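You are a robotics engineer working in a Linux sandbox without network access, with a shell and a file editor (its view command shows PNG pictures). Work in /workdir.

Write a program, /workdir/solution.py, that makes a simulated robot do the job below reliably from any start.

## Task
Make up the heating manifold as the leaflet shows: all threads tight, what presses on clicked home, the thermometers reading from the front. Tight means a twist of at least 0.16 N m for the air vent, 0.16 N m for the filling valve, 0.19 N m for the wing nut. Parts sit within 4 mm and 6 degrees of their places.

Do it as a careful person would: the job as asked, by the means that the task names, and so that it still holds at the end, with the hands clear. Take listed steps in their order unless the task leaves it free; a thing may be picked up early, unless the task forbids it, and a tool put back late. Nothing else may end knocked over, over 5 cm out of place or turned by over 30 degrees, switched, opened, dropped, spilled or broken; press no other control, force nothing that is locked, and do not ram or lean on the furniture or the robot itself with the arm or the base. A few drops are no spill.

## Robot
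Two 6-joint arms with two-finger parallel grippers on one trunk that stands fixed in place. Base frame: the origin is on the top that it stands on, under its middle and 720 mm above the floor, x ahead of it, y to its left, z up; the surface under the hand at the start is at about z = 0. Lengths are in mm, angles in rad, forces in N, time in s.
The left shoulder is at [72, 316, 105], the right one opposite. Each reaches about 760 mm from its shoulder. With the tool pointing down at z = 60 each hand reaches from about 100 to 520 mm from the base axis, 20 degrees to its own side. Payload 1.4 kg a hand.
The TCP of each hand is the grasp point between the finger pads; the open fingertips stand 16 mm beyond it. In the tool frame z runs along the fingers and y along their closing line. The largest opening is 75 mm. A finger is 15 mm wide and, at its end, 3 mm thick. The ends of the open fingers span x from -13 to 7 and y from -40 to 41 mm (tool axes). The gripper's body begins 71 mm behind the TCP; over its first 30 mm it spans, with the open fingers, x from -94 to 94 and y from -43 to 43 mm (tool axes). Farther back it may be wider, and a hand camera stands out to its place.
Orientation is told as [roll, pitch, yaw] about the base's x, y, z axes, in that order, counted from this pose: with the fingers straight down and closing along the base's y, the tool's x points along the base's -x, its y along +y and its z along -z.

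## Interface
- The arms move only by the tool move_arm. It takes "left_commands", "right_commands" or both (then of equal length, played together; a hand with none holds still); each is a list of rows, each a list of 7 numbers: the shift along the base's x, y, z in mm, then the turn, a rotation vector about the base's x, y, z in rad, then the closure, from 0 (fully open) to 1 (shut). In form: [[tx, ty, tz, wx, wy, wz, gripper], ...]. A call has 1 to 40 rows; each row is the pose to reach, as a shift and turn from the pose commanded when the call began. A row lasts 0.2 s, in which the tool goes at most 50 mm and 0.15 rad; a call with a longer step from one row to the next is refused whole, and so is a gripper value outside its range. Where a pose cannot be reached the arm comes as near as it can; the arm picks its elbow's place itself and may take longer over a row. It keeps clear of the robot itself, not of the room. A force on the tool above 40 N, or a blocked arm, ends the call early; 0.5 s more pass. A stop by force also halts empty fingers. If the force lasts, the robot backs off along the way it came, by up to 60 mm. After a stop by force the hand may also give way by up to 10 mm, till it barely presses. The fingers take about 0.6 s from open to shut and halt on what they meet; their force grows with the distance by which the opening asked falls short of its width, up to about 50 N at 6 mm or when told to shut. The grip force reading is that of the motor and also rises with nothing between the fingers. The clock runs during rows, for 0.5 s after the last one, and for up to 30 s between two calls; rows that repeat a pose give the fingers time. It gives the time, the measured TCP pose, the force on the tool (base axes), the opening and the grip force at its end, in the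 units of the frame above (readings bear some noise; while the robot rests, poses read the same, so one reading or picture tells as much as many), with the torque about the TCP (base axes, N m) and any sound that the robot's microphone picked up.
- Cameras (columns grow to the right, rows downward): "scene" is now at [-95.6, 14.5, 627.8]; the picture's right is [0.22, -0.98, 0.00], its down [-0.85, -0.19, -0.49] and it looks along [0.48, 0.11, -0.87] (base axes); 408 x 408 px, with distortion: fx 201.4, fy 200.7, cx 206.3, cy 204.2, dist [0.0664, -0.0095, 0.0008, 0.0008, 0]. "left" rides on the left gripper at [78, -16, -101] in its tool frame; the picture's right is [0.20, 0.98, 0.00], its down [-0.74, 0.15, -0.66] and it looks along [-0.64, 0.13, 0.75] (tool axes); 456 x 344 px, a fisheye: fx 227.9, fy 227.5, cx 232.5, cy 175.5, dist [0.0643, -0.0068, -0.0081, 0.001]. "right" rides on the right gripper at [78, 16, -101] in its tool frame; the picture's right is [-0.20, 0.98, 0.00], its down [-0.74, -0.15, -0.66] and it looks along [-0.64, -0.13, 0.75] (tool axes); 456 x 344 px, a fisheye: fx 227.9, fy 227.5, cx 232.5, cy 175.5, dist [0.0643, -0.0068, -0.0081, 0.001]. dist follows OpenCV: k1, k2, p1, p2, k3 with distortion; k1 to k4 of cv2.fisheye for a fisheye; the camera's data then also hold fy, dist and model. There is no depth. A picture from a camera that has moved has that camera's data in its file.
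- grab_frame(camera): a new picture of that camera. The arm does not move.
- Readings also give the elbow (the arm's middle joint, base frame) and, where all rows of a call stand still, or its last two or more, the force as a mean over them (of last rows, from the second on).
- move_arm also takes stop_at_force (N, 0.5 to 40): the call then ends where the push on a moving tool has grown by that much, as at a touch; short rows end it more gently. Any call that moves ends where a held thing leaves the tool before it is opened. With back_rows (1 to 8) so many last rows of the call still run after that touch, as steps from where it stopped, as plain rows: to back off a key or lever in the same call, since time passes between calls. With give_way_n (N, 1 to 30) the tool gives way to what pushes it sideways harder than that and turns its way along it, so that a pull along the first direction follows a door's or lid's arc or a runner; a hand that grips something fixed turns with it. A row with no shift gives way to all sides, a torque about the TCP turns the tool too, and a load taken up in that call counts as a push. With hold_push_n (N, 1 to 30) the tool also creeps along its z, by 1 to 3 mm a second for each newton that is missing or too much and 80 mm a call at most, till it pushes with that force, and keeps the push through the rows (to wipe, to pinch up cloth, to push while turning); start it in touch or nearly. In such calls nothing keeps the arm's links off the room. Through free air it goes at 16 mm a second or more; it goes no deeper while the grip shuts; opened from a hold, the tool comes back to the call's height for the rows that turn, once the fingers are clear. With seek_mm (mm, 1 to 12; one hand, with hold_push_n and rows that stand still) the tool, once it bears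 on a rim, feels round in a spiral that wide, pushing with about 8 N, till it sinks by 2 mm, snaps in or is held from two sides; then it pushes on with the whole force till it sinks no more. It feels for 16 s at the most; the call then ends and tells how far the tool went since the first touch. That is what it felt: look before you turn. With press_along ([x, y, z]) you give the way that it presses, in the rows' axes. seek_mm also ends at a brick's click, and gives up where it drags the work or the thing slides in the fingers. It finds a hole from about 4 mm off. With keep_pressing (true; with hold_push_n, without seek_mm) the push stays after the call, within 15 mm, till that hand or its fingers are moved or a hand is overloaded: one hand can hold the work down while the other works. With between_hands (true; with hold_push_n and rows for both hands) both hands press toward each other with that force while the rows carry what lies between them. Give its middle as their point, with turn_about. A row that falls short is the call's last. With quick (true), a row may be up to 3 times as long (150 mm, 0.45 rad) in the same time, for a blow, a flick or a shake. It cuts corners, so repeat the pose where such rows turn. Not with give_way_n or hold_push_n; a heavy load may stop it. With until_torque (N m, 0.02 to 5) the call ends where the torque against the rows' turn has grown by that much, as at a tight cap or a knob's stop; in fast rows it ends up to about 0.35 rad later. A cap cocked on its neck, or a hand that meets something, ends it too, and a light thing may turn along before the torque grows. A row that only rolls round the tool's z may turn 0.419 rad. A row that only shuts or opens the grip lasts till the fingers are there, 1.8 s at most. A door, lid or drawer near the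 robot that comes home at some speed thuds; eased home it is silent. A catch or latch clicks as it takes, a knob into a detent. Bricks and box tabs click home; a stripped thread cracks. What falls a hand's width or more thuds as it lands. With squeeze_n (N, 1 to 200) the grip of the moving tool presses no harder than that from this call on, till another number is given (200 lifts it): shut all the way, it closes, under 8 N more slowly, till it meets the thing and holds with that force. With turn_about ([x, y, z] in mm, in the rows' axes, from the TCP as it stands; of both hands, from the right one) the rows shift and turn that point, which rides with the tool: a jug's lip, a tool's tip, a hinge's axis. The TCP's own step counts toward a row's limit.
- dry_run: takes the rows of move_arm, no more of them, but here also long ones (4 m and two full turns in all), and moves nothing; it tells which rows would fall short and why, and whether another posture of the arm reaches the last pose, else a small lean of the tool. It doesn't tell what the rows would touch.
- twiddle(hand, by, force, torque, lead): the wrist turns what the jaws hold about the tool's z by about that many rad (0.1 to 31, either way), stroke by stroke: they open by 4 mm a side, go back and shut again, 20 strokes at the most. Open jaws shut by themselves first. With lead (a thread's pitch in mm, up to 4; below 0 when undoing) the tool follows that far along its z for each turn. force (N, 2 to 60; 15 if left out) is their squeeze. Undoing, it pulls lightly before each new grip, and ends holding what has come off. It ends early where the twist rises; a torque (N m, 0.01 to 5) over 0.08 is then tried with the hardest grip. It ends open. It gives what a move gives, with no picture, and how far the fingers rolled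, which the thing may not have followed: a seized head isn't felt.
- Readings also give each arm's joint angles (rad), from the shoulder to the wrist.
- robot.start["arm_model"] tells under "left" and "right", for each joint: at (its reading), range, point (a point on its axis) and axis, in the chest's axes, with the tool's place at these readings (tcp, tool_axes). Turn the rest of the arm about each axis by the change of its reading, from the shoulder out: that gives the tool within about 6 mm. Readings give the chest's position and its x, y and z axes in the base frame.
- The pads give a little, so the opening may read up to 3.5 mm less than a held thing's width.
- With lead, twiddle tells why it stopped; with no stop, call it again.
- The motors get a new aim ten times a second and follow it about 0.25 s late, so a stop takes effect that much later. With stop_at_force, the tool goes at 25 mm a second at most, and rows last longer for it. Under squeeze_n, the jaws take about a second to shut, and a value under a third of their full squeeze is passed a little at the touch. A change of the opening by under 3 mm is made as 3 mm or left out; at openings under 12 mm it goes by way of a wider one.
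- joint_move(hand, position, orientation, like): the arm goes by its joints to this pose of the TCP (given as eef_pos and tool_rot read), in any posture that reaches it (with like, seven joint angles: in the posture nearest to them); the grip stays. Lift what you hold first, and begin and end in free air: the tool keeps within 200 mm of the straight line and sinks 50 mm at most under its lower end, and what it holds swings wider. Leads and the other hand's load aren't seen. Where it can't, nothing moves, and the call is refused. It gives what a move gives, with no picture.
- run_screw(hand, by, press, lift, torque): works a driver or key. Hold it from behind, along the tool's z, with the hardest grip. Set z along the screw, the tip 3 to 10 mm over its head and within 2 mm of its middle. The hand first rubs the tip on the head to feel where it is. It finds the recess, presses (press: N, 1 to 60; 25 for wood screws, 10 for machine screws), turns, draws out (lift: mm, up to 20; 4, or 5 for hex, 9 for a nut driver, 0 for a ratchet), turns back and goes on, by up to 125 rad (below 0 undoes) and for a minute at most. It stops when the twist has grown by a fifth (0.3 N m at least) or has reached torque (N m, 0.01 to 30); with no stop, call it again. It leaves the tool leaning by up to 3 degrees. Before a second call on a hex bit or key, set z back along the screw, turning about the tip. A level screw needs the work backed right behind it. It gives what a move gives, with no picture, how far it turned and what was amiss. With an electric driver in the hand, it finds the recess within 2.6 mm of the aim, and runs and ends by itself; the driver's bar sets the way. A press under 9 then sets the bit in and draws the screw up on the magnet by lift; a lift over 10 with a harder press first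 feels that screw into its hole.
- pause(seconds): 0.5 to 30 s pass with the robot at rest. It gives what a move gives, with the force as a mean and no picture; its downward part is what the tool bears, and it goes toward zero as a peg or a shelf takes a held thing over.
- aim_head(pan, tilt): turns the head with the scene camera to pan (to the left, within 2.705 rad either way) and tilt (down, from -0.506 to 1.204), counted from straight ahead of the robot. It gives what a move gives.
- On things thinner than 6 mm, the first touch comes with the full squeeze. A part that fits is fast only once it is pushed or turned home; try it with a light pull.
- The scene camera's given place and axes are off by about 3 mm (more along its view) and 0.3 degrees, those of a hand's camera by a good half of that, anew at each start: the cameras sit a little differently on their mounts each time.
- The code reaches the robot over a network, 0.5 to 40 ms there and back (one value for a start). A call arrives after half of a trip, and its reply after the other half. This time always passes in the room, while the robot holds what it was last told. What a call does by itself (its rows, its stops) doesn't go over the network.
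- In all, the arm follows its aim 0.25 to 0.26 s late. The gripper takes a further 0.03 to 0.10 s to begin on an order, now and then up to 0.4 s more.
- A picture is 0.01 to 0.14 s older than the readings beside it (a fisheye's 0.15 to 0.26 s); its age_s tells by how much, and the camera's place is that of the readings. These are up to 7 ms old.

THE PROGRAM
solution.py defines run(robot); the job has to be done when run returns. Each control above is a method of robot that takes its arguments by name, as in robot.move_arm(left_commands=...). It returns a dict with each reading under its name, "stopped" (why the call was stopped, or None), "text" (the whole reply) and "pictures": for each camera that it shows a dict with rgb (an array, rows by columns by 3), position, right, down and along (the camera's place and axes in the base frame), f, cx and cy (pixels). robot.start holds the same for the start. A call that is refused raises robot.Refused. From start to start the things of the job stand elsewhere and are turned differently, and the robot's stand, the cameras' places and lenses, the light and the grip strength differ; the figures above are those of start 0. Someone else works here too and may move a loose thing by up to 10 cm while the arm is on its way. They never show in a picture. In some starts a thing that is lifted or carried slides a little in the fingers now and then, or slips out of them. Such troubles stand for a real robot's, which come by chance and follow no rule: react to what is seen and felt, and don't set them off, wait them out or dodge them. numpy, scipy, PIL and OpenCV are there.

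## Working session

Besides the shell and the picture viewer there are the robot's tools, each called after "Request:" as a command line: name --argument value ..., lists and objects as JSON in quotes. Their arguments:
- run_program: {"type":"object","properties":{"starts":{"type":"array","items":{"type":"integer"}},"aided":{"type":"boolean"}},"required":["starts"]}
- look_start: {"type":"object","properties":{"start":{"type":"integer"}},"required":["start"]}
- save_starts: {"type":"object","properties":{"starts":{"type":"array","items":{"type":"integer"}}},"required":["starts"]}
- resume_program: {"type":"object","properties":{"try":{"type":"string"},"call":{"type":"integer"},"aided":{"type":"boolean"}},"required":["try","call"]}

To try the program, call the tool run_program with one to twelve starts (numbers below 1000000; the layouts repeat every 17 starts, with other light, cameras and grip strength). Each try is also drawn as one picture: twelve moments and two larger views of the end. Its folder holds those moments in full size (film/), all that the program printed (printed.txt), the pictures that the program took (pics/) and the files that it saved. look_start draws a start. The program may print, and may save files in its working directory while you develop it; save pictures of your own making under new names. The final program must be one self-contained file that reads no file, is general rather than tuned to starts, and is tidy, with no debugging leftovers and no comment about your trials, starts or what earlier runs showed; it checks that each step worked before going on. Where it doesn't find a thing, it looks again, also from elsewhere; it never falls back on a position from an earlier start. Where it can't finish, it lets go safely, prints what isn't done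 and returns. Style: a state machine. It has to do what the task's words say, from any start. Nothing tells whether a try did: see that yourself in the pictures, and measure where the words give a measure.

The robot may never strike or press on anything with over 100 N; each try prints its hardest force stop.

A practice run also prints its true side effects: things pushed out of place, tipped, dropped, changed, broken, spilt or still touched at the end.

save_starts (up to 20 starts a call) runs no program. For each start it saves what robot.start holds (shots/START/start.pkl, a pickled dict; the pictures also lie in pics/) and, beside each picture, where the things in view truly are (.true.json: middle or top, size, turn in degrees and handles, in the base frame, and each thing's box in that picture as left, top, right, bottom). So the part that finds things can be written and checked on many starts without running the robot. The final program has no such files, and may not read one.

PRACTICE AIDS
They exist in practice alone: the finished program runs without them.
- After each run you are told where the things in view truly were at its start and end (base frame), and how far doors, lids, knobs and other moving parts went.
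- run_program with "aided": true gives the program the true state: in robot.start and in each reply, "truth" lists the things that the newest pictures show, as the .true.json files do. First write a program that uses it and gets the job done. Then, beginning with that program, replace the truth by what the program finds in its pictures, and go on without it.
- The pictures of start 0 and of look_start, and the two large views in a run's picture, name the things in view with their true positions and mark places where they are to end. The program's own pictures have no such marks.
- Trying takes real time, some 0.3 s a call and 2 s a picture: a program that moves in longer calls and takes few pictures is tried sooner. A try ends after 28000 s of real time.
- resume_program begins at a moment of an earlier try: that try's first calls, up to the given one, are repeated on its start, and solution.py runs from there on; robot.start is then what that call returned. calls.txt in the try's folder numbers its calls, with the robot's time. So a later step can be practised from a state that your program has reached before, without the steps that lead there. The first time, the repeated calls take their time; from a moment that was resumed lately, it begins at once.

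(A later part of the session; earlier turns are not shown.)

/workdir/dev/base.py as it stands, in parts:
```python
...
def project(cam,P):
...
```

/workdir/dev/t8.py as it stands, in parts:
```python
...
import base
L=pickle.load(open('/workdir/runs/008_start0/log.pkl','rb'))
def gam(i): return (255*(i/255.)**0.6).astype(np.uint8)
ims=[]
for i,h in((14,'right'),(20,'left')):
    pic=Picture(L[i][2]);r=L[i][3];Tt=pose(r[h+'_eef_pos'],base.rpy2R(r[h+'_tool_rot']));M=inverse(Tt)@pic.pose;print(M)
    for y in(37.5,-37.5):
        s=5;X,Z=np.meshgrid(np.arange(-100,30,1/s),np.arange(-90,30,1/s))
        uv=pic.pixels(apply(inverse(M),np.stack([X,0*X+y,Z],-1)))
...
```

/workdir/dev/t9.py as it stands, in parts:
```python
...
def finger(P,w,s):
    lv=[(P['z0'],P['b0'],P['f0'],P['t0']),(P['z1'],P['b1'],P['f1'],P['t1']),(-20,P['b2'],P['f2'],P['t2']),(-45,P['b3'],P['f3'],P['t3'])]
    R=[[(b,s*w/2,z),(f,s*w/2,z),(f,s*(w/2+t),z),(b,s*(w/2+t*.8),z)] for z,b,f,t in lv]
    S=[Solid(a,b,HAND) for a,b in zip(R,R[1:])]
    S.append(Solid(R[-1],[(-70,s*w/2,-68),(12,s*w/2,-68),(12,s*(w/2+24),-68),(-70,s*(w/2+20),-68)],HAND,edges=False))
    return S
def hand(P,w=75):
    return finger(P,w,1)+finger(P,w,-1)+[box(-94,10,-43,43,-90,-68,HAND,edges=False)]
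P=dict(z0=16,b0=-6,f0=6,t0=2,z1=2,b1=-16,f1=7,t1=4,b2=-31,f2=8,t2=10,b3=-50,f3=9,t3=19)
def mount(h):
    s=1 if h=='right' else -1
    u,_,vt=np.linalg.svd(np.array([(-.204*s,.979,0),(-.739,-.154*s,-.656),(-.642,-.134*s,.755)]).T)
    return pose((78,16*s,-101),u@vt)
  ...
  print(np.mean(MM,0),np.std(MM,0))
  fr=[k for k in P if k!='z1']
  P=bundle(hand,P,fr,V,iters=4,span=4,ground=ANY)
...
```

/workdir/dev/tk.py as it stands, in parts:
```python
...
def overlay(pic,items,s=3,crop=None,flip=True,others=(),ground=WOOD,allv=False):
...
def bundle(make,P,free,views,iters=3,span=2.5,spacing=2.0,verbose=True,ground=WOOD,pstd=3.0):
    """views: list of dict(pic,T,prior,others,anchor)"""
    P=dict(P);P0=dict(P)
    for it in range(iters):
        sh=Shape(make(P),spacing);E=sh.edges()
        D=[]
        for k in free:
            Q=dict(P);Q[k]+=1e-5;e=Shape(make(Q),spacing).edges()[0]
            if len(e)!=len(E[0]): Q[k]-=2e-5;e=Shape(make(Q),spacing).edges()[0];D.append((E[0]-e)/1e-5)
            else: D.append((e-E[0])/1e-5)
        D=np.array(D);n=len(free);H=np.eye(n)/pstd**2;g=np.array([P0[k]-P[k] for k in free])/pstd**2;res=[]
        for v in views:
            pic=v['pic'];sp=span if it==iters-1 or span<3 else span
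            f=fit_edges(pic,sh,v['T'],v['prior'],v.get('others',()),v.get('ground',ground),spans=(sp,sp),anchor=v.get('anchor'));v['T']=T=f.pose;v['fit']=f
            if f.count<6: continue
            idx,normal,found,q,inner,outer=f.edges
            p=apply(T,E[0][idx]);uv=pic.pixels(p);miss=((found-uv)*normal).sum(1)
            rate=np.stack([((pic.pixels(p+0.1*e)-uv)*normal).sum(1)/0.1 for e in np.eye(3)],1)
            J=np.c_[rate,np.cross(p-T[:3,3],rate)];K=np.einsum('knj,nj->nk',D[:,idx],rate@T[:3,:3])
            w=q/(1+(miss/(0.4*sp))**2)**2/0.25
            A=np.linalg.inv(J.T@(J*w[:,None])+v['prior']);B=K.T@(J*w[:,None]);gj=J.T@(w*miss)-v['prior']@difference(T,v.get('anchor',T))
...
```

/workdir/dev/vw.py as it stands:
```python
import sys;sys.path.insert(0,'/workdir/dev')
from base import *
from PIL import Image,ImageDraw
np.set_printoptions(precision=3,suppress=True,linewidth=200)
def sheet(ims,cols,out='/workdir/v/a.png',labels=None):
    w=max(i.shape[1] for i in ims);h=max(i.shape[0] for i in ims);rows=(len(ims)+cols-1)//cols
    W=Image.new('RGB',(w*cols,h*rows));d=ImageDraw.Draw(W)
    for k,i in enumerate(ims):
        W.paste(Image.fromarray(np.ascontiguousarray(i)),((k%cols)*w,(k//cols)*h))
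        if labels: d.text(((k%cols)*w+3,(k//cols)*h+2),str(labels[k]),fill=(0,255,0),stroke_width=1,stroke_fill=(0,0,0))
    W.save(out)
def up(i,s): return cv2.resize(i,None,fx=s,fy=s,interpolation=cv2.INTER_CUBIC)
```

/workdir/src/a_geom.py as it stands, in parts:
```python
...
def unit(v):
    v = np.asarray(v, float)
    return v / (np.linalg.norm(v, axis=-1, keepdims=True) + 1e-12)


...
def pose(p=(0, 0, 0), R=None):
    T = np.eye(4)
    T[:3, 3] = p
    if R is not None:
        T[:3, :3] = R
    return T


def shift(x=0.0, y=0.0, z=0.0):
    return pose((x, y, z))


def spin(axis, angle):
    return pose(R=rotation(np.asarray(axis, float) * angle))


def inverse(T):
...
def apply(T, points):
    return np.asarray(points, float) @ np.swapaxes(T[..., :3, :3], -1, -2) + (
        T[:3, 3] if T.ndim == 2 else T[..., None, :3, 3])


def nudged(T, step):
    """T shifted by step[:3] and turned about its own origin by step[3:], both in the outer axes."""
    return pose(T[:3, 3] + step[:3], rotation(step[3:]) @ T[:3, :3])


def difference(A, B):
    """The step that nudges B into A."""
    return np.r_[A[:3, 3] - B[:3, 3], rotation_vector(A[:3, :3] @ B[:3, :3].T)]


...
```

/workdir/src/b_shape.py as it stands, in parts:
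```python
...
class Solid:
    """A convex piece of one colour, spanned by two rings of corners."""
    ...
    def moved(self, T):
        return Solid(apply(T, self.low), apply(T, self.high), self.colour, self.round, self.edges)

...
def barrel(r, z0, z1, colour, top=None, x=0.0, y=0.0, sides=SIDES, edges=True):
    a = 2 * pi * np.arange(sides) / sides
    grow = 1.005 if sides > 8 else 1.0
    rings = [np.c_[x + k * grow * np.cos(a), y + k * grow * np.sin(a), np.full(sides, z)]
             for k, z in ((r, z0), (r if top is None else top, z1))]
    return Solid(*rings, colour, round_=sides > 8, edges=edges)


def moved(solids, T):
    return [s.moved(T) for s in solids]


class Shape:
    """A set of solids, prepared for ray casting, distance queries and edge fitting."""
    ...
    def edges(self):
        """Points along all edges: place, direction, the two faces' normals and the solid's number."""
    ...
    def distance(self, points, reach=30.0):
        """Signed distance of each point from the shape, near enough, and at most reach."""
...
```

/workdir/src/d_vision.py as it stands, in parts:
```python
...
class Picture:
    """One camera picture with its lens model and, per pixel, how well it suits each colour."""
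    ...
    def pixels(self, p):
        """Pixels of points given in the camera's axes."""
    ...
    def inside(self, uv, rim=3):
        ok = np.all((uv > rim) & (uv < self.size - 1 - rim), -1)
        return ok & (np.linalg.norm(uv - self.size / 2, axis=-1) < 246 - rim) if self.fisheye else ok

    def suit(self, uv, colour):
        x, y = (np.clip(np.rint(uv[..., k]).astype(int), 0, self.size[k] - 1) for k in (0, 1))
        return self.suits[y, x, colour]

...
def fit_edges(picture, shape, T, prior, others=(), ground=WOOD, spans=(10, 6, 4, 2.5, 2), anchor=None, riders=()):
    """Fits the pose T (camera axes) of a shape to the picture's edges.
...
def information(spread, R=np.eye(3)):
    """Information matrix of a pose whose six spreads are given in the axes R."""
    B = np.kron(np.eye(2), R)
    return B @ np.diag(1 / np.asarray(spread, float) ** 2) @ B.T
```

View /workdir/v/a.png

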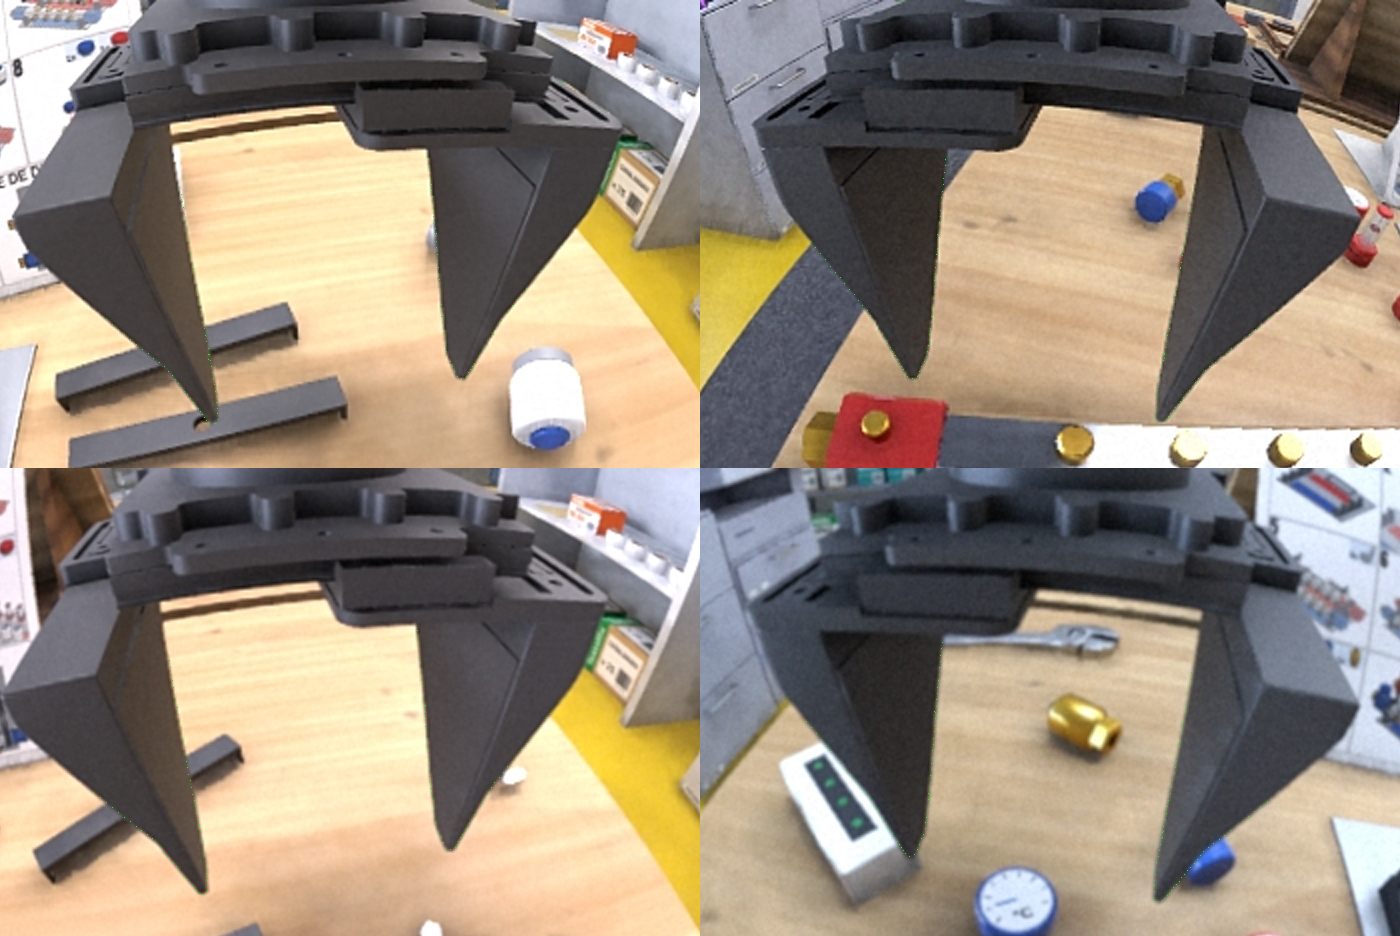

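```bash
cd /workdir; python - <<'E'
import re
s=open('dev/t9.py').read()
s=s.replace("(P['z1'],P['b1'],P['f1'],P['t1']),(-20,P['b2'],P['f2'],P['t2']),(-45,P['b3'],P['f3'],P['t3'])]","(P['z1'],P['b1'],P['f1'],P['t1']),(P['z2'],P['b2'],P['f2'],P['t2']),(-45,P['b3'],P['f3'],P['t3'])]")
s=s.replace("    R=[[(b,s*w/2,z),(f,s*w/2,z),(f,s*(w/2+t),z),(b,s*(w/2+t*.8),z)] for z,b,f,t in lv]","    g=lambda z:w/2+P['g0']+P['g3']*(16-z)/61\n    R=[[(b,s*g(z),z),(f,s*g(z),z),(f,s*(g(z)+t),z),(b,s*(g(z)+t*.8),z)] for z,b,f,t in lv]")
s=s.replace("P=dict(z0=16,b0=-6,f0=6,t0=2,z1=2,b1=-16,f1=7,t1=4,b2=-31,f2=8,t2=10,b3=-50,f3=9,t3=19)","P=dict(z0=15,b0=-4,f0=6.5,t0=2.6,z1=5,b1=-13.4,f1=7.5,t1=3.3,b2=-28,f2=9,t2=6,b3=-47,f3=10,t3=16,z2=-16,g0=0,g3=0)")
s=s.replace("fr=[k for k in P if k!='z1']","fr=list(P)")
s+='''
  L=pickle.load(open('/workdir/runs/008_start0/log.pkl','rb'))
  for i in range(14,26):
    h=L[i][0];pic=Picture(L[i][2]);w=L[i][3][h+'_width']
    f=fit_edges(pic,Shape(hand(P,w)),inverse(mount(h)),information([2.5]*3+[.003]*3),ground=ANY,spans=(12,8,5,3,2))
    print(h,w,round(f.support,2),difference(inverse(f.pose),mount(h)))
'''
open('dev/t9.py','w').write(s)
E
cd dev; python t9.py
```

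```text
[-0.361  0.014  0.016 -0.    -0.001  0.   ] [0.386 0.457 0.194 0.001 0.001 0.002]
z0=11.23(1.04), b0=-1.30(0.75), f0=8.77(0.66), t0=2.61(0.07), z1=4.12(0.98), b1=-10.28(0.81), f1=8.31(0.66), t1=3.96(0.12), b2=-26.32(0.93), f2=8.17(0.66), t2=6.22(0.10), b3=-53.27(1.57), f3=8.17(0.68), t3=17.70(0.40), z2=-13.44(0.83), g0=-1.52(0.38), g3=3.08(0.14)
  8/9 n=4729 med -0.00 mad 0.15;
z0=11.19(1.04), b0=-1.15(0.75), f0=8.84(0.66), t0=2.62(0.08), z1=4.68(0.98), b1=-9.64(0.80), f1=8.33(0.66), t1=3.94(0.13), b2=-25.90(0.92), f2=7.95(0.66), t2=6.24(0.10), b3=-53.84(1.58), f3=7.98(0.68), t3=17.80(0.40), z2=-12.72(0.84), g0=-1.57(0.39), g3=3.29(0.15)
  8/9 n=4594 med 0.00 mad 0.15;
right vs given [ 0.025 -0.295 -0.007 -0.    -0.    -0.001] [1.796 1.428 1.855 0.001 0.001 0.001]
right vs nominal [-0.283 -0.123 -0.11  -0.    -0.001 -0.002] [1.779 1.247 1.854 0.001 0.001 0.001]
left vs given [ 0.039  0.814 -0.011 -0.002  0.     0.001] [1.527 1.168 0.999 0.001 0.001 0.001]
left vs nominal [-0.375  0.67   0.124 -0.002 -0.001  0.002] [1.531 1.01  1.026 0.001 0.001 0.001]
[0.96, 0.98, 0.96, 0.97, 0.95, 0.99, 0.94, 0.97, 0.96, 0.96, 0.9, 0.98, 0.98, 0.98, 0.97, 0.97, 0.99, 0.99, 0.92, 0.99, 0.96, 0.98, 0.93, 0.98, 0.9, 0.99, 0.92, 0.98, 0.95, 0.97, 0.94, 0.96, 0.89, 0.97]
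[0.09  0.115 0.207 0.003 0.003 0.002]
{'z0': 11.19, 'b0': -1.15, 'f0': 8.84, 't0': 2.62, 'z1': 4.68, 'b1': -9.64, 'f1': 8.33, 't1': 3.94, 'b2': -25.9, 'f2': 7.95, 't2': 6.24, 'b3': -53.84, 'f3': 7.98, 't3': 17.8, 'z2': -12.72, 'g0': -1.57, 'g3': 3.29}
right 75.0 0.96 [ 0.891  1.378  0.451  0.002 -0.    -0.002]
right 60.0 0.97 [ 0.381  1.254  1.204  0.002 -0.    -0.002]
right 45.0 0.95 [-0.402  1.052  2.427  0.002  0.    -0.002]
right 30.0 0.9 [-2.015  0.646  4.95   0.002  0.    -0.002]
right 15.0 0.88 [-4.672 -0.453  8.41  -0.001  0.001 -0.005]
right 0.0 0.95 [-0.567  1.017  3.155  0.001 -0.    -0.   ]
left 75.0 0.92 [ 1.672  0.217 -0.016 -0.003 -0.001  0.001]
left 60.0 0.94 [ 1.162  0.355  0.611 -0.003  0.     0.001]
left 45.0 0.9 [ 0.305  0.524  1.981 -0.003  0.001  0.001]
left 30.0 0.92 [-1.385  0.823  4.829 -0.004  0.     0.001]
left 15.0 0.84 [-3.185  1.67   6.63  -0.001  0.001  0.004]
left 0.0 0.93 [ 0.505  0.595  2.145 -0.002  0.     0.   ]
```

```bash
cd /workdir; python - <<'E'
s=open('dev/tk.py').read()
old=s[s.index("        sh=Shape(make(P),spacing);E=sh.edges()\n"):s.index("        for v in views:")]
new='''        cache={}
        def get(arg):
            if arg not in cache:
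                mk=(lambda Q:make(Q)) if arg is None else (lambda Q:make(Q,*arg))
                sh=Shape(mk(P),spacing);E=sh.edges();D=[]
                for k in free:
                    Q=dict(P);Q[k]+=1e-5;e=Shape(mk(Q),spacing).edges()[0]
                    if len(e)!=len(E[0]): Q[k]-=2e-5;e=Shape(mk(Q),spacing).edges()[0];D.append((E[0]-e)/1e-5 if len(e)==len(E[0]) else 0*E[0])
                    else: D.append((e-E[0])/1e-5)
                cache[arg]=sh,E,np.array(D)
            return cache[arg]
        n=len(free);H=np.eye(n)/pstd**2;g=np.array([P0[k]-P[k] for k in free])/pstd**2;res=[]
'''
s=s.replace(old,new).replace("            pic=v['pic'];sp=","            sh,E,D=get(v.get('arg'));pic=v['pic'];sp=")
open('dev/tk.py','w').write(s)
s=open('dev/t9.py').read()
s=s.replace("  fr=list(P)\n","""  L=pickle.load(open('/workdir/runs/008_start0/log.pkl','rb'))
  for h in('right','left'):
    for k in range(6): P[h+str(k)]=0.0
  P['right1']=1.3
  hand0=hand
  def hand(P,w=75,h=None):
    if h is None: return hand0(P,w)
    d=np.array([P[h+str(k)] for k in range(6)])*[1,1,1,.001,.001,.001]
    return moved(hand0(P,w),inverse(nudged(mount(h),d)))
  for i in [14,15,16,17,19,20,21,22,23,25]*2:
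    h=L[i][0];V.append(dict(pic=Picture(L[i][2]),T=np.eye(4),anchor=np.eye(4),prior=np.eye(6)*1e12,arg=(L[i][3][h+'_width'],h),h=''))
  fr=list(P)
""")
open('dev/t9.py','w').write(s)
E
cd dev; python t9.py
```

```text
[-0.361  0.014  0.016 -0.    -0.001  0.   ] [0.386 0.457 0.194 0.001 0.001 0.002]
z0=13.34(0.31), b0=-2.75(0.43), f0=7.59(0.40), t0=2.60(0.06), z1=6.10(0.31), b1=-11.72(0.42), f1=7.53(0.40), t1=3.75(0.06), b2=-28.10(0.41), f2=7.58(0.40), t2=6.05(0.06), b3=-54.92(0.50), f3=8.21(0.41), t3=17.40(0.10), z2=-12.47(0.28), g0=-0.70(0.05), g3=2.67(0.08), right0=0.79(0.41), right1=0.57(0.12), right2=0.60(0.26), right3=-2.76(0.73), right4=0.19(1.33), right5=-7.19(0.76), left0=1.49(0.41), left1=0.87(0.12), left2=0.22(0.27), left3=0.81(0.74), left4=0.60(1.40), left5=5.59(0.77)
  8/9 n=7129 med 0.00 mad 0.21;
z0=13.37(0.35), b0=-3.20(0.44), f0=7.07(0.40), t0=2.67(0.06), z1=6.62(0.35), b1=-11.79(0.42), f1=6.74(0.40), t1=3.95(0.08), b2=-28.59(0.41), f2=6.69(0.40), t2=6.26(0.06), b3=-56.13(0.53), f3=7.24(0.41), t3=17.77(0.13), z2=-11.99(0.33), g0=-0.44(0.06), g3=2.83(0.09), right0=1.07(0.41), right1=0.98(0.14), right2=-0.36(0.32), right3=-1.11(0.80), right4=-0.64(1.35), right5=-6.48(0.90), left0=1.71(0.41), left1=0.26(0.15), left2=-0.74(0.32), left3=-1.76(0.82), left4=0.14(1.42), left5=3.62(0.92)
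  8/9 n=7212 med 0.00 mad 0.17;
right vs given [ 0.101 -0.088 -0.858 -0.002 -0.    -0.001] [1.819 1.441 1.908 0.002 0.001 0.001]
right vs nominal [-0.207  0.084 -0.96  -0.002 -0.001 -0.002] [1.802 1.26  1.907 0.001 0.001 0.001]
left vs given [ 0.121  0.606 -0.859 -0.001  0.     0.   ] [1.54  1.188 1.014 0.001 0.001 0.001]
left vs nominal [-0.293  0.462 -0.725 -0.001 -0.001  0.001] [1.545 1.031 1.043 0.001 0.001 0.001]
[0.95, 0.99, 0.96, 0.97, 0.95, 0.99, 0.93, 0.98, 0.96, 0.95, 0.92, 0.98, 0.99, 0.99, 0.96, 0.98, 0.99, 0.99, 0.92, 0.99, 0.95, 0.99, 0.91, 0.99, 0.94, 0.99, 0.93, 0.98, 0.96, 0.96, 0.93, 0.96, 0.88, 0.97, 0.97, 0.99, 0.97, 0.91, 0.2, 0.97, 0.95, 0.93, 0.94, 0.11, 0.97, 0.99, 0.97, 0.91, 0.2, 0.97, 0.95, 0.93, 0.94, 0.11]
[0.097 0.115 0.212 0.003 0.003 0.002]
{'z0': 13.37, 'b0': -3.2, 'f0': 7.07, 't0': 2.67, 'z1': 6.62, 'b1': -11.79, 'f1': 6.74, 't1': 3.95, 'b2': -28.59, 'f2': 6.69, 't2': 6.26, 'b3': -56.13, 'f3': 7.24, 't3': 17.77, 'z2': -11.99, 'g0': -0.44, 'g3': 2.83, 'right0': 1.07, 'right1': 0.98, 'right2': -0.36, 'right3': -1.11, 'right4': -0.64, 'right5': -6.48, 'left0': 1.71, 'left1': 0.26, 'left2': -0.74, 'left3': -1.76, 'left4': 0.14, 'left5': 3.62}
right 75.0 0.97 [ 0.985  1.703 -0.412  0.001 -0.    -0.002]
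right 60.0 0.99 [ 0.879  1.602 -0.364  0.    -0.    -0.002]
right 45.0 0.98 [ 0.742  1.526 -0.185 -0.     0.    -0.002]
right 30.0 0.92 [ 0.186  1.49   0.758  0.001  0.    -0.001]
right 15.0 0.93 [-0.452  1.059  1.508 -0.001  0.    -0.002]
right 0.0 0.91 [ 2.073  1.909  0.105 -0.     0.001  0.   ]
left 75.0 0.95 [ 1.786 -0.093 -0.894 -0.002 -0.     0.001]
left 60.0 0.94 [ 1.681 -0.019 -0.966 -0.001  0.001  0.001]
left 45.0 0.95 [ 1.472  0.004 -0.518 -0.002  0.001  0.001]
left 30.0 0.96 [ 1.149  0.025  0.089 -0.002  0.     0.   ]
left 15.0 0.91 [0.416 0.407 0.849 0.    0.001 0.001]
left 0.0 0.81 [ 2.652 -0.174  0.094  0.     0.001 -0.   ]
```

```bash
cd /workdir; cat > dev/crops.py <<'E'
from tk import *
import base
def truth(st):
    out={}
    for f in sorted(glob.glob(f'/workdir/shots/{st}/pics/*.true.json')):
        d=json.load(open(f));d=d if isinstance(d,list) else d.get('things',d)
        for t in d: out[(t['name'],tuple(np.round(t.get('middle',t.get('top')))))]=t
    return list(out.values())
if __name__=='__main__':
    print(open(glob.glob('/workdir/shots/0/pics/*left*.true.json')[0]).read()[:700])
    for st in(0,3):
        for t in truth(st): print(st,{k:v for k,v in t.items() if k not in('box','handles')})
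E
cd dev; python crops.py | cut -c1-200
```

```text
{"time_s": 0.0, "things": [{"name": "red-ended bar", "centre": [202.0, 432.0, 26.0], "size": [382.0, 59.0, 52.0], "yaw": -78.0, "tilt": 0, "foot_top_z": [0.0, 52.0], "box": [-1, 66, 351, 156]}, {"nameAttributeError: 'NoneType' object has no attribute 'rint'

The above exception was the direct cause of the following exception:

Traceback (most recent call last):
  File "/workdir/dev/crops.py", line 12, in <module>
    for t in truth(st): print(st,{k:v for k,v in t.items() if k not in('box','handles')})
             ~~~~~^^^^
  File "/workdir/dev/crops.py", line 7, in truth
    for t in d: out[(t['name'],tuple(np.round(t.get('middle',t.get('top')))))]=t
                                     ~~~~~~~~^^^^^^^^^^^^^^^^^^^^^^^^^^^^^^
TypeError: loop of ufunc does not support argument 0 of type NoneType which has no callable rint method
```

```bash
cd /workdir; cat > dev/crops.py <<'E'
from tk import *
import base
def truth(st):
    out={}
    for f in sorted(glob.glob(f'/workdir/shots/{st%17}/pics/*.true.json')):
        for t in json.load(open(f))['things']: out[(t['name'],tuple(t['centre']))]=t
    return list(out.values())
RUNS=[('006',0),('006',3),('007',0),('007',3),('005',0),('005',3),('005',2),('004',0),('008',0)]
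_L={}
def log(run,st):
    if (run,st) not in _L: _L[run,st]=pickle.load(open(f'/workdir/runs/{run}_start{st}/log.pkl','rb'))
    return _L[run,st]
def candidates(name,maxd=230):
    out=[]
    for run,st in RUNS:
        try: L=log(run,st)
        except Exception: continue
        for i,(cam,tag,d,r) in enumerate(L):
            if cam=='scene': continue
            for t in truth(st):
                if name not in t['name']: continue
                uv=base.project(d,[t['centre']])[0];dist=np.linalg.norm(np.array(t['centre'])-d['position'])
                if dist<maxd and 40<uv[0]<416 and 25<uv[1]<280 and (uv[1]<150 or 170<uv[0]<290): out.append((dist,run,st,i,t,uv))
    return sorted(out,key=lambda x:x[0])
def crop(run,st,i,uv,r,size=220):
    im=log(run,st)[i][2]['rgb'];im=cv2.copyMakeBorder(im,200,200,200,200,0);u,v=np.round(uv).astype(int)+200
    return cv2.resize(im[v-r:v+r,u-r:u+r],(size,size),interpolation=cv2.INTER_CUBIC)[::-1,::-1]
if __name__=='__main__':
    ims=[];lab=[]
    for name in sys.argv[2:]:
        C=candidates(name)[:int(sys.argv[1])]
        for dist,run,st,i,t,uv in C:
            ims.append(crop(run,st,i,uv,int(228/dist*(0.55*max(t['size'])+14))));lab.append(f'{run}/{st}/{i} d{dist:.0f} y{t["yaw"]:.0f} t{t["tilt"]}')
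    sheet(ims,6,labels=lab)
E
cd dev; python crops.py 6 "wing nut" "flow meter" actuator valve vent thermometer
```

```text
(no output)
```

View /workdir/v/a.png

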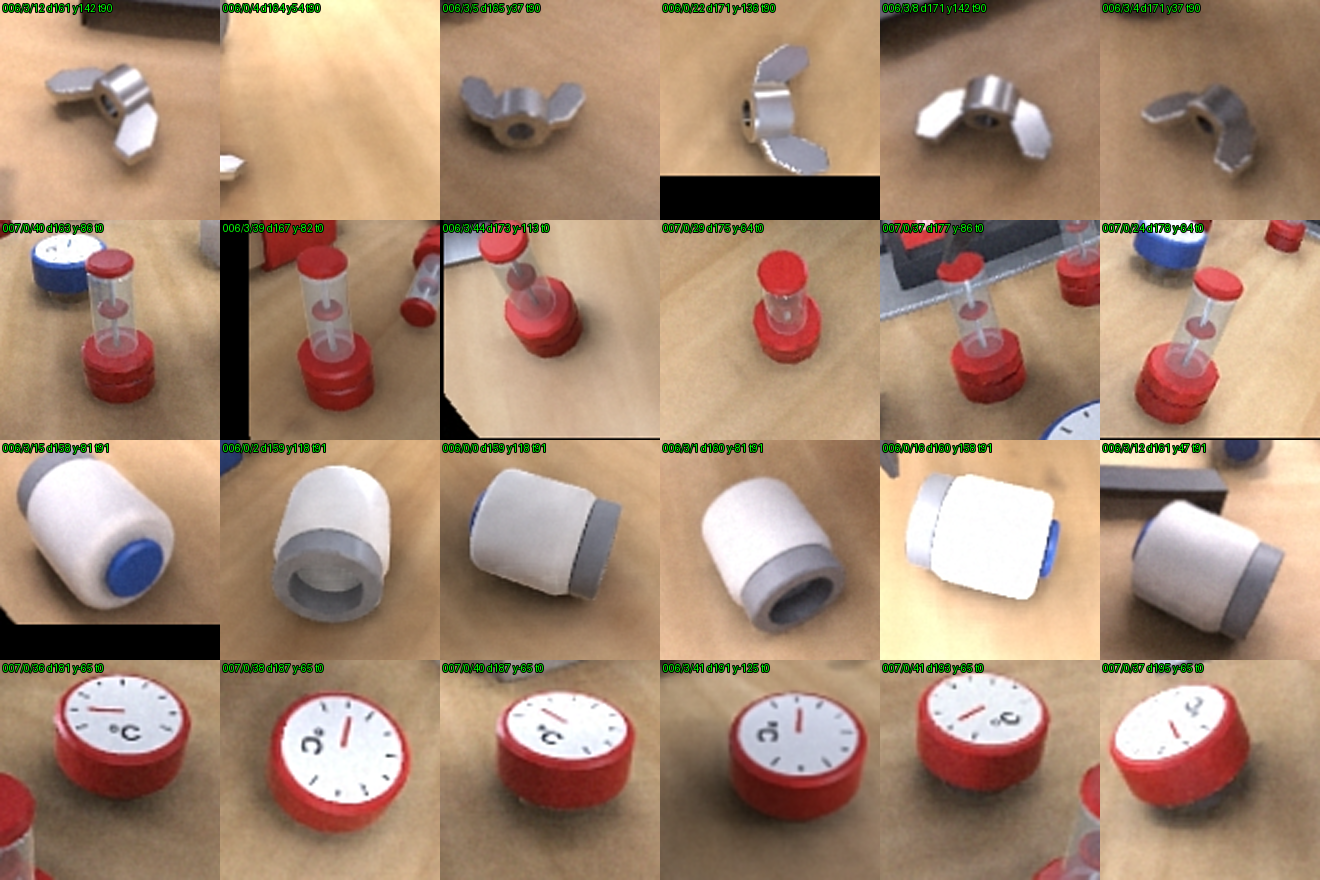

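```bash
cd /workdir/dev; cat > t10.py <<'E'
from crops import *
ims=[];lab=[]
for run,st,idx in(('007',0,range(24,36)),('006',3,range(28,40))):
    for i in idx:
        ims.append(log(run,st)[i][2]['rgb'][::-1,::-1][110:344,111:345]);lab.append(f'{run}/{st}/{i}')
sheet(ims,6,labels=lab)
ims=[];lab=[]
for run,st,idx in(('006',3,[16,18,20,22,44,46]),('006',0,[26,30,34])):
    for i in idx:
        ims.append(log(run,st)[i][2]['rgb'][::-1,::-1][60:]);lab.append(f'{run}/{st}/{i}')
sheet(ims,3,labels=lab,out='/workdir/v/b.png')
E
python t10.py
```

```text
(no output)
```

View /workdir/v/a.png

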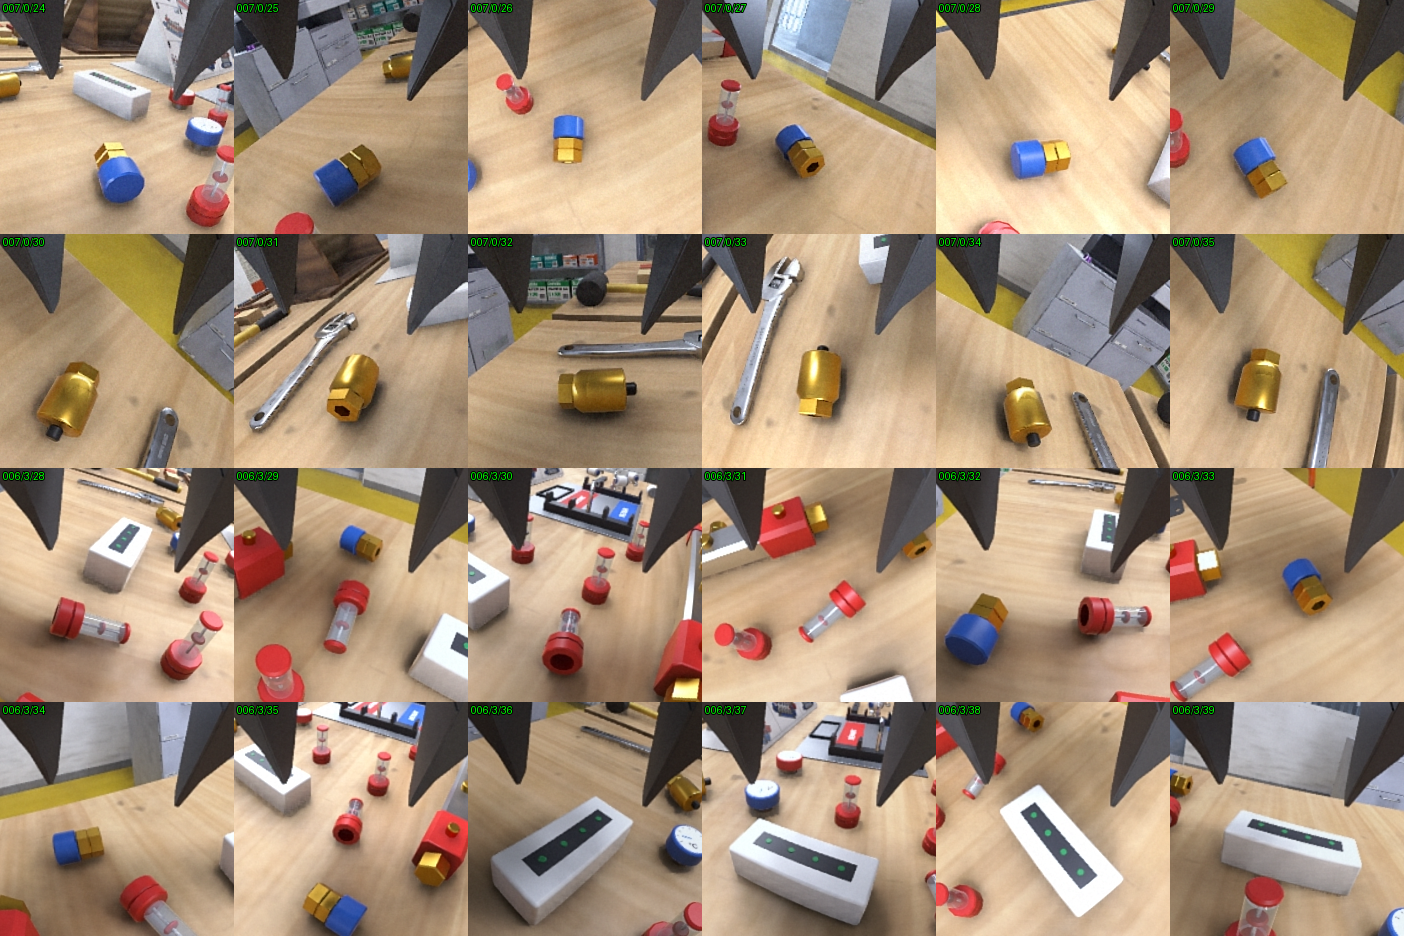

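View /workdir/v/b.png

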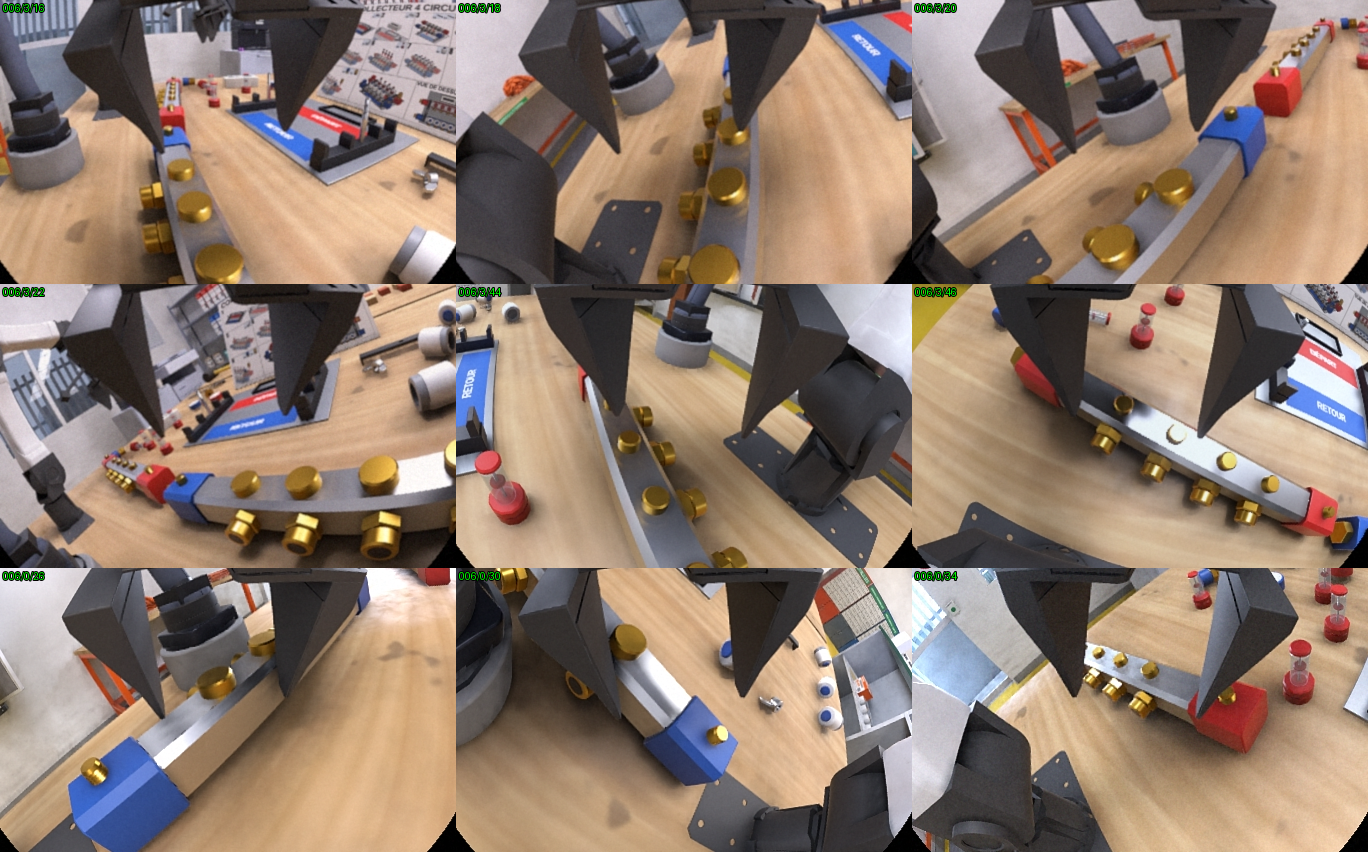

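```bash
cd /workdir/dev; cat > models.py <<'E'
from crops import *
def slab(corners,half,colour):
    return Solid([(-half,y,z) for y,z in corners],[(half,y,z) for y,z in corners],colour)
def beam(a,c,y0,y1,zc,colour):
    ring=[(a,a-c),(a-c,a),(c-a,a),(-a,a-c),(-a,c-a),(c-a,-a),(a-c,-a),(a,c-a)]
    return Solid([(x,y0,zc+z) for x,z in ring],[(x,y1,zc+z) for x,z in ring],colour)
def nut(P):
    W=[(7,P['a0']),(P['b1'],P['a1']),(P['b2'],P['a2']),(P['b3'],P['a3']),(P['b4'],P['a4']),(P['b5'],P['a5']),(7,P['a6'])]
    return [barrel(P['r'],0,P['h'],STEEL)]+[slab([(s*y,z) for y,z in W],P['t'],STEEL) for s in(1,-1)]
def meter(P):
    return [barrel(P['r'],0,P['h']-P['c'],RED),barrel(P['r'],P['h']-P['c'],P['h'],RED,top=P['r']-P['c']),barrel(8.5,P['h'],P['h2'],ANY,edges=False),barrel(P['r2'],P['h2'],P['h3'],RED)]
def actuator(P):
    return [barrel(P['r0'],0,P['h0'],GREY),barrel(P['r']-P['c0'],P['h0'],P['h0']+P['c0'],WHITE,top=P['r']),barrel(P['r'],P['h0']+P['c0'],P['h']-P['c'],WHITE),barrel(P['r'],P['h']-P['c'],P['h'],WHITE,top=P['r']-P['c']),barrel(P['r2'],P['h'],P['h2'],BLUE)]
def thermo(P,col=RED):
    return [barrel(P['r0'],0,P['h0'],ANY,edges=False),barrel(P['r'],P['h0'],P['h']-P['c'],col),barrel(P['r'],P['h']-P['c'],P['h'],col,top=P['r']-P['c']),barrel(P['r2'],P['h'],P['h']+P['d'],WHITE)]
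def valve(P):
    return [barrel(P['r0'],0,P['h0'],BRASS,sides=6),barrel(P['r'],P['h1'],P['h']-P['c'],BLUE),barrel(P['r'],P['h']-P['c'],P['h'],BLUE,top=P['r']-P['c'])]
def vent(P):
    return [barrel(P['r0'],0,P['h0'],BRASS,sides=6),barrel(P['r']-P['c0'],P['h0'],P['h0']+P['c0'],BRASS,top=P['r']),barrel(P['r'],P['h0']+P['c0'],P['h']-P['c'],BRASS),barrel(P['r'],P['h']-P['c'],P['h'],BRASS,top=P['r']-P['c']),barrel(P['r2'],P['h'],P['h2'],DARK)]
def clamp(P):
    return [box(-P['l'],P['l'],-P['w'],P['w'],P['h0'],P['h'],DARK),box(P['f'],P['l'],-P['w'],P['w'],0,P['h0'],DARK),box(-P['l'],-P['f'],-P['w'],P['w'],0,P['h0'],DARK)]
def cunit(P):
    def ring(a,b,c,z): return [(x,y,z) for x,y in [(a,b-c),(a-c,b),(c-a,b),(-a,b-c),(-a,c-b),(c-a,-b),(a-c,-b),(a,c-b)]]
    a,b,c,h,e=P['a'],P['b'],P['c'],P['h'],P['e']
    return [Solid(ring(a,b,c,0),ring(a,b,c,h-e),WHITE),Solid(ring(a,b,c,h-e),ring(a-e,b-e,c,h),WHITE),box(P['x0'],P['x1'],P['y0'],P['y1'],h,h+.3,DARK)]
def bar(P,col=RED):
    k='r' if col==RED else 'b';a=P['a'];zc=21
    S=[beam(P['s'],P['sc'],-P['y0'],P['y0'],zc,STEEL),beam(a,P['c'],P['y0'],P['y1'],zc,col),beam(a,P['c'],-P['y1'],-P['y0'],zc,col)]
    S+=[barrel(P['er'],zc+a,P['eh'],BRASS,y=P['ey']),barrel(P['fr'],zc+a,P['fh'],BRASS,y=-P['fy'])]
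    for i in(-1.5,-.5,.5,1.5):
        y=i*P['p'];S.append(barrel(P[k+'r'],zc+P['s'],P[k+'h'],BRASS,y=y))
        S+=moved([barrel(P['or'],P['s'],P['oh'],BRASS,sides=6),barrel(P['or2'],P['oh'],P['oh2'],BRASS)],shift(0,y,zc)@spin(EY,-pi/2))
    S+=moved([barrel(P['ir'],P['y1'],P['ih'],BRASS,sides=6)],shift(0,0,zc)@spin(EX,-pi/2))
    return S
M=dict(
 nut=(nut,dict(r=9.3,h=12,t=1.8,a0=2,b1=14,a1=4,b2=21.5,a2=13,b3=22,a3=19,b4=18.5,a4=23,b5=13,a5=20,a6=11)),
 meter=(meter,dict(r=14,h=19,c=1.5,h2=52,h3=56,r2=9.5)),
 actuator=(actuator,dict(r0=17.5,h0=11,c0=2,r=20,h=47,c=2.5,r2=9,h2=50)),
 thermo=(thermo,dict(r0=10,h0=11,r=20,h=25.5,c=1,r2=18,d=.3)),
 valve=(valve,dict(r0=14,h0=22,h1=22,r=15,h=42,c=1.2)),
 vent=(vent,dict(r0=14,h0=12,c0=2,r=16.5,h=49,c=2,r2=5,h2=57)),
 clamp=(clamp,dict(l=78,w=10,h0=7,h=17,f=75)),
 cunit=(cunit,dict(a=22,b=55,c=1.5,h=33.5,e=1,x0=-8,x1=8,y0=-40,y1=40)),
 bar=(bar,dict(a=21,c=4,s=18,sc=4,y0=140,y1=184,er=4.5,eh=52,ey=162,fr=4.5,fh=52,fy=162,p=50,rr=7,rh=48,br=10.5,bh=48,**{'or':12},oh=26,or2=9.5,oh2=38,ir=13,ih=198)))
if os.path.exists('/workdir/v/P.json'):
    for k,v in json.load(open('/workdir/v/P.json')).items(): M[k][1].update(v)
def save(k,P):
    d=json.load(open('/workdir/v/P.json')) if os.path.exists('/workdir/v/P.json') else {}
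    d[k]={a:round(float(b),2) for a,b in P.items()};json.dump(d,open('/workdir/v/P.json','w'))
def skin(sh,n=140):
    rng=np.random.default_rng(0);out=[]
    for i,s in enumerate(sh.solids):
        k=len(s.low);j=np.arange(k);j2=(j+1)%k;lo,hi=s.low,s.high
        tri=np.concatenate([np.stack(t,1) for t in((lo,lo[j2],hi),(hi,hi[j2],lo[j2]),(lo,lo[j2],0*lo+lo.mean(0)),(hi,hi[j2],0*hi+hi.mean(0)))])
        out.append((tri,sh.normal[i][np.r_[j,j,0*j+k,0*j+k+1]],np.full(4*k,s.colour)))
    tri,nrm,col=[np.concatenate(c) for c in zip(*out)]
    area=np.linalg.norm(np.cross(tri[:,1]-tri[:,0],tri[:,2]-tri[:,0]),axis=1)/2
    pick=np.searchsorted(np.cumsum(area),(np.arange(2*n)+.5)/(2*n)*area.sum())
    p=np.einsum('nk,nkj->nj',rng.dirichlet(np.ones(3),2*n),tri[pick]);ok=(sh.distance(p+0.5*nrm[pick])>0.2)&(col[pick]!=ANY)
    return p[ok],nrm[pick][ok],col[pick][ok],area.sum()/(2*n)
def search(pic,sk,rest,spots,yaws):
    p,n,col,area=sk;p=apply(rest,p);n=n@rest[:3,:3].T;C=inverse(pic.pose);best=[]
    for yaw in yaws:
        R=spin(EZ,yaw)[:3,:3];W=spots[:,None]+p@R.T
        uv=pic.pixels(apply(C,W));w=np.maximum(unit(pic.pose[:3,3]-spots)@(n@R.T).T,0)*pic.inside(uv)
        sc=(w*(2*pic.suit(uv,col)-1)).sum(1)*area;i=np.argmax(sc);best.append((sc[i],shift(*spots[i])@spin(EZ,yaw)@rest))
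    return sorted(best,key=lambda b:-b[0])
from t9 import hand as _hand,mount
HP={'z0': 13.37, 'b0': -3.2, 'f0': 7.07, 't0': 2.67, 'z1': 6.62, 'b1': -11.79, 'f1': 6.74, 't1': 3.95, 'b2': -28.59, 'f2': 6.69, 't2': 6.26, 'b3': -56.13, 'f3': 7.24, 't3': 17.77, 'z2': -11.99, 'g0': -0.44, 'g3': 2.83}
HS=Shape(moved(_hand(HP),shift(z=.85)))
def views(sh,rest,items,yaws=24,rad=36,minsup=.45,zs=6):
    V=[];sk=skin(sh)
    for run,st,i,xy in items:
        cam,_,d,_=log(run,st)[i];pic=Picture(d);oth=[(HS,inverse(mount(cam)))]
        g=np.arange(-rad,rad+1,4.);spots=np.array([(xy[0]+a,xy[1]+b,0) for a in g for b in g]);best=None
        ys=np.arange(yaws)*2*pi/yaws if np.isscalar(yaws) else np.radians(xy[2])+np.array(yaws)
        for sc,T in search(pic,sk,rest,spots,ys)[:4]:
            Tc=inverse(pic.pose)@T;pr=information([15,15,zs,.05,.05,.3],pic.pose[:3,:3].T)
            f=fit_edges(pic,sh,Tc,pr,oth,spans=(12,8,5,4,3,2.5))
            if best is None or f.count>best[0].count: best=f,Tc,pr
        f,Tc,pr=best
        if f.support>minsup: V.append(dict(pic=pic,T=f.pose,anchor=Tc,prior=pr,others=oth,id=f'{run}/{st}/{i}',fit=f))
    print(len(V),'of',len(items),[round(v['fit'].support,2) for v in V]);return V
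def show(mk,P,V,n=6,size=230):
    ims=[]
    for v in V[:n]:
        sh=Shape(mk(P,*v.get('arg',())),1.5);d=np.linalg.norm(v['T'][:3,3]);r=int(228/d*(np.ptp(sh.corners,axis=0).max()*.55+8))
        ims.append(cv2.resize(overlay(v['pic'],[(sh,v['T'])],4,crop=min(r,200),others=v['others'],allv=True),(size,size),interpolation=cv2.INTER_AREA))
    return ims
def lying(r,zc,tilt=pi/2): return shift(z=r)@spin(EY,tilt)@shift(z=-zc)
E
cat > t11.py <<'E'
from models import *
def it(name,n,f=lambda t:True,d=230): return [(r,s,i,t['centre']) for _,r,s,i,t,uv in candidates(name,d) if f(t)][:n]
jobs=dict(nut=[(lying(9.3,11),it('wing nut',24))],meter=[(np.eye(4),it('flow meter',14,lambda t:t['tilt']==0)),(lying(12,28,1.71),it('flow meter',8,lambda t:t['tilt']>0))],
 actuator=[(lying(20,25),it('actuator',24))],thermo=[(np.eye(4),it('red thermometer',20,d=260))])
ims=[]
for k,J in jobs.items():
    mk,P=M[k];V=[];print('==',k)
    for rest,items in J: V+=views(Shape(mk(P)),rest,items)
    fr=[x for x in P if not(k=='thermo' and x in('r0','d'))]
    P=bundle(mk,P,fr,V,iters=5,span=3,spacing=1.5,pstd=1.5,verbose=False);P=bundle(mk,P,fr,V,iters=3,span=2,spacing=1.5,pstd=1.5);save(k,P)
    ims+=show(mk,P,V[::max(1,len(V)//6)])
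sheet(ims,6)
E
time python t11.py
```

```text
== nut
18 of 24 [0.62, 0.51, 0.7, 0.66, 0.66, 0.64, 0.83, 0.58, 0.6, 0.86, 0.74, 0.59, 0.79, 0.62, 0.8, 0.45, 0.72, 0.9]
r=8.30(0.14), h=10.50(0.23), t=0.21(0.11), a0=1.28(0.23), b1=15.90(0.23), a1=4.65(0.21), b2=21.93(0.24), a2=13.99(0.27), b3=21.06(0.28), a3=20.46(0.74), b4=19.73(0.50), a4=21.93(0.26), b5=14.23(0.22), a5=21.58(0.27), a6=10.19(0.35)
  6/0 n=1232 med -0.01 mad 0.29;
== meter
14 of 14 [0.91, 0.83, 0.8, 0.77, 0.89, 0.84, 0.81, 0.9, 0.82, 0.79, 0.81, 0.82, 0.8, 0.82]
8 of 8 [0.92, 0.97, 0.78, 0.9, 1.0, 0.97, 0.82, 0.97]
r=13.88(0.10), h=18.34(0.25), c=1.91(0.24), h2=54.16(0.48), h3=56.22(0.44), r2=8.35(0.09)
  1/0 n=1755 med 0.00 mad 0.20;  1/9 n=201 med 0.00 mad 0.19;
== actuator
21 of 24 [0.85, 0.98, 0.9, 0.91, 0.89, 0.57, 0.86, 0.88, 0.88, 0.87, 0.9, 0.85, 0.54, 0.7, 0.95, 0.75, 0.91, 0.85, 0.77, 0.94, 0.88]
r0=17.79(0.16), h0=9.63(0.17), c0=2.75(0.16), r=19.93(0.17), h=45.93(0.39), c=3.26(0.12), r2=10.51(0.11), h2=48.70(0.42)
  2/0 n=113 med 0.07 mad 0.35;  2/4 n=250 med -0.06 mad 0.26;  4/0 n=2112 med -0.02 mad 0.23;  4/7 n=48 med 0.64 mad 0.54;  7/0 n=685 med 0.01 mad 0.24;  7/4 n=63 med 0.03 mad 0.26;
== thermo
11 of 11 [0.89, 0.94, 0.91, 0.9, 0.97, 0.84, 0.99, 0.89, 0.93, 0.93, 0.88]
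h0=10.63(1.07), r=20.92(0.27), h=26.48(0.98), c=1.59(0.21), r2=18.08(0.23)
  1/0 n=996 med -0.00 mad 0.15;  4/0 n=95 med 0.02 mad 0.10;  4/1 n=501 med 0.01 mad 0.13;
real	0m20.385s
user	0m20.063s
sys	0m0.551s
```

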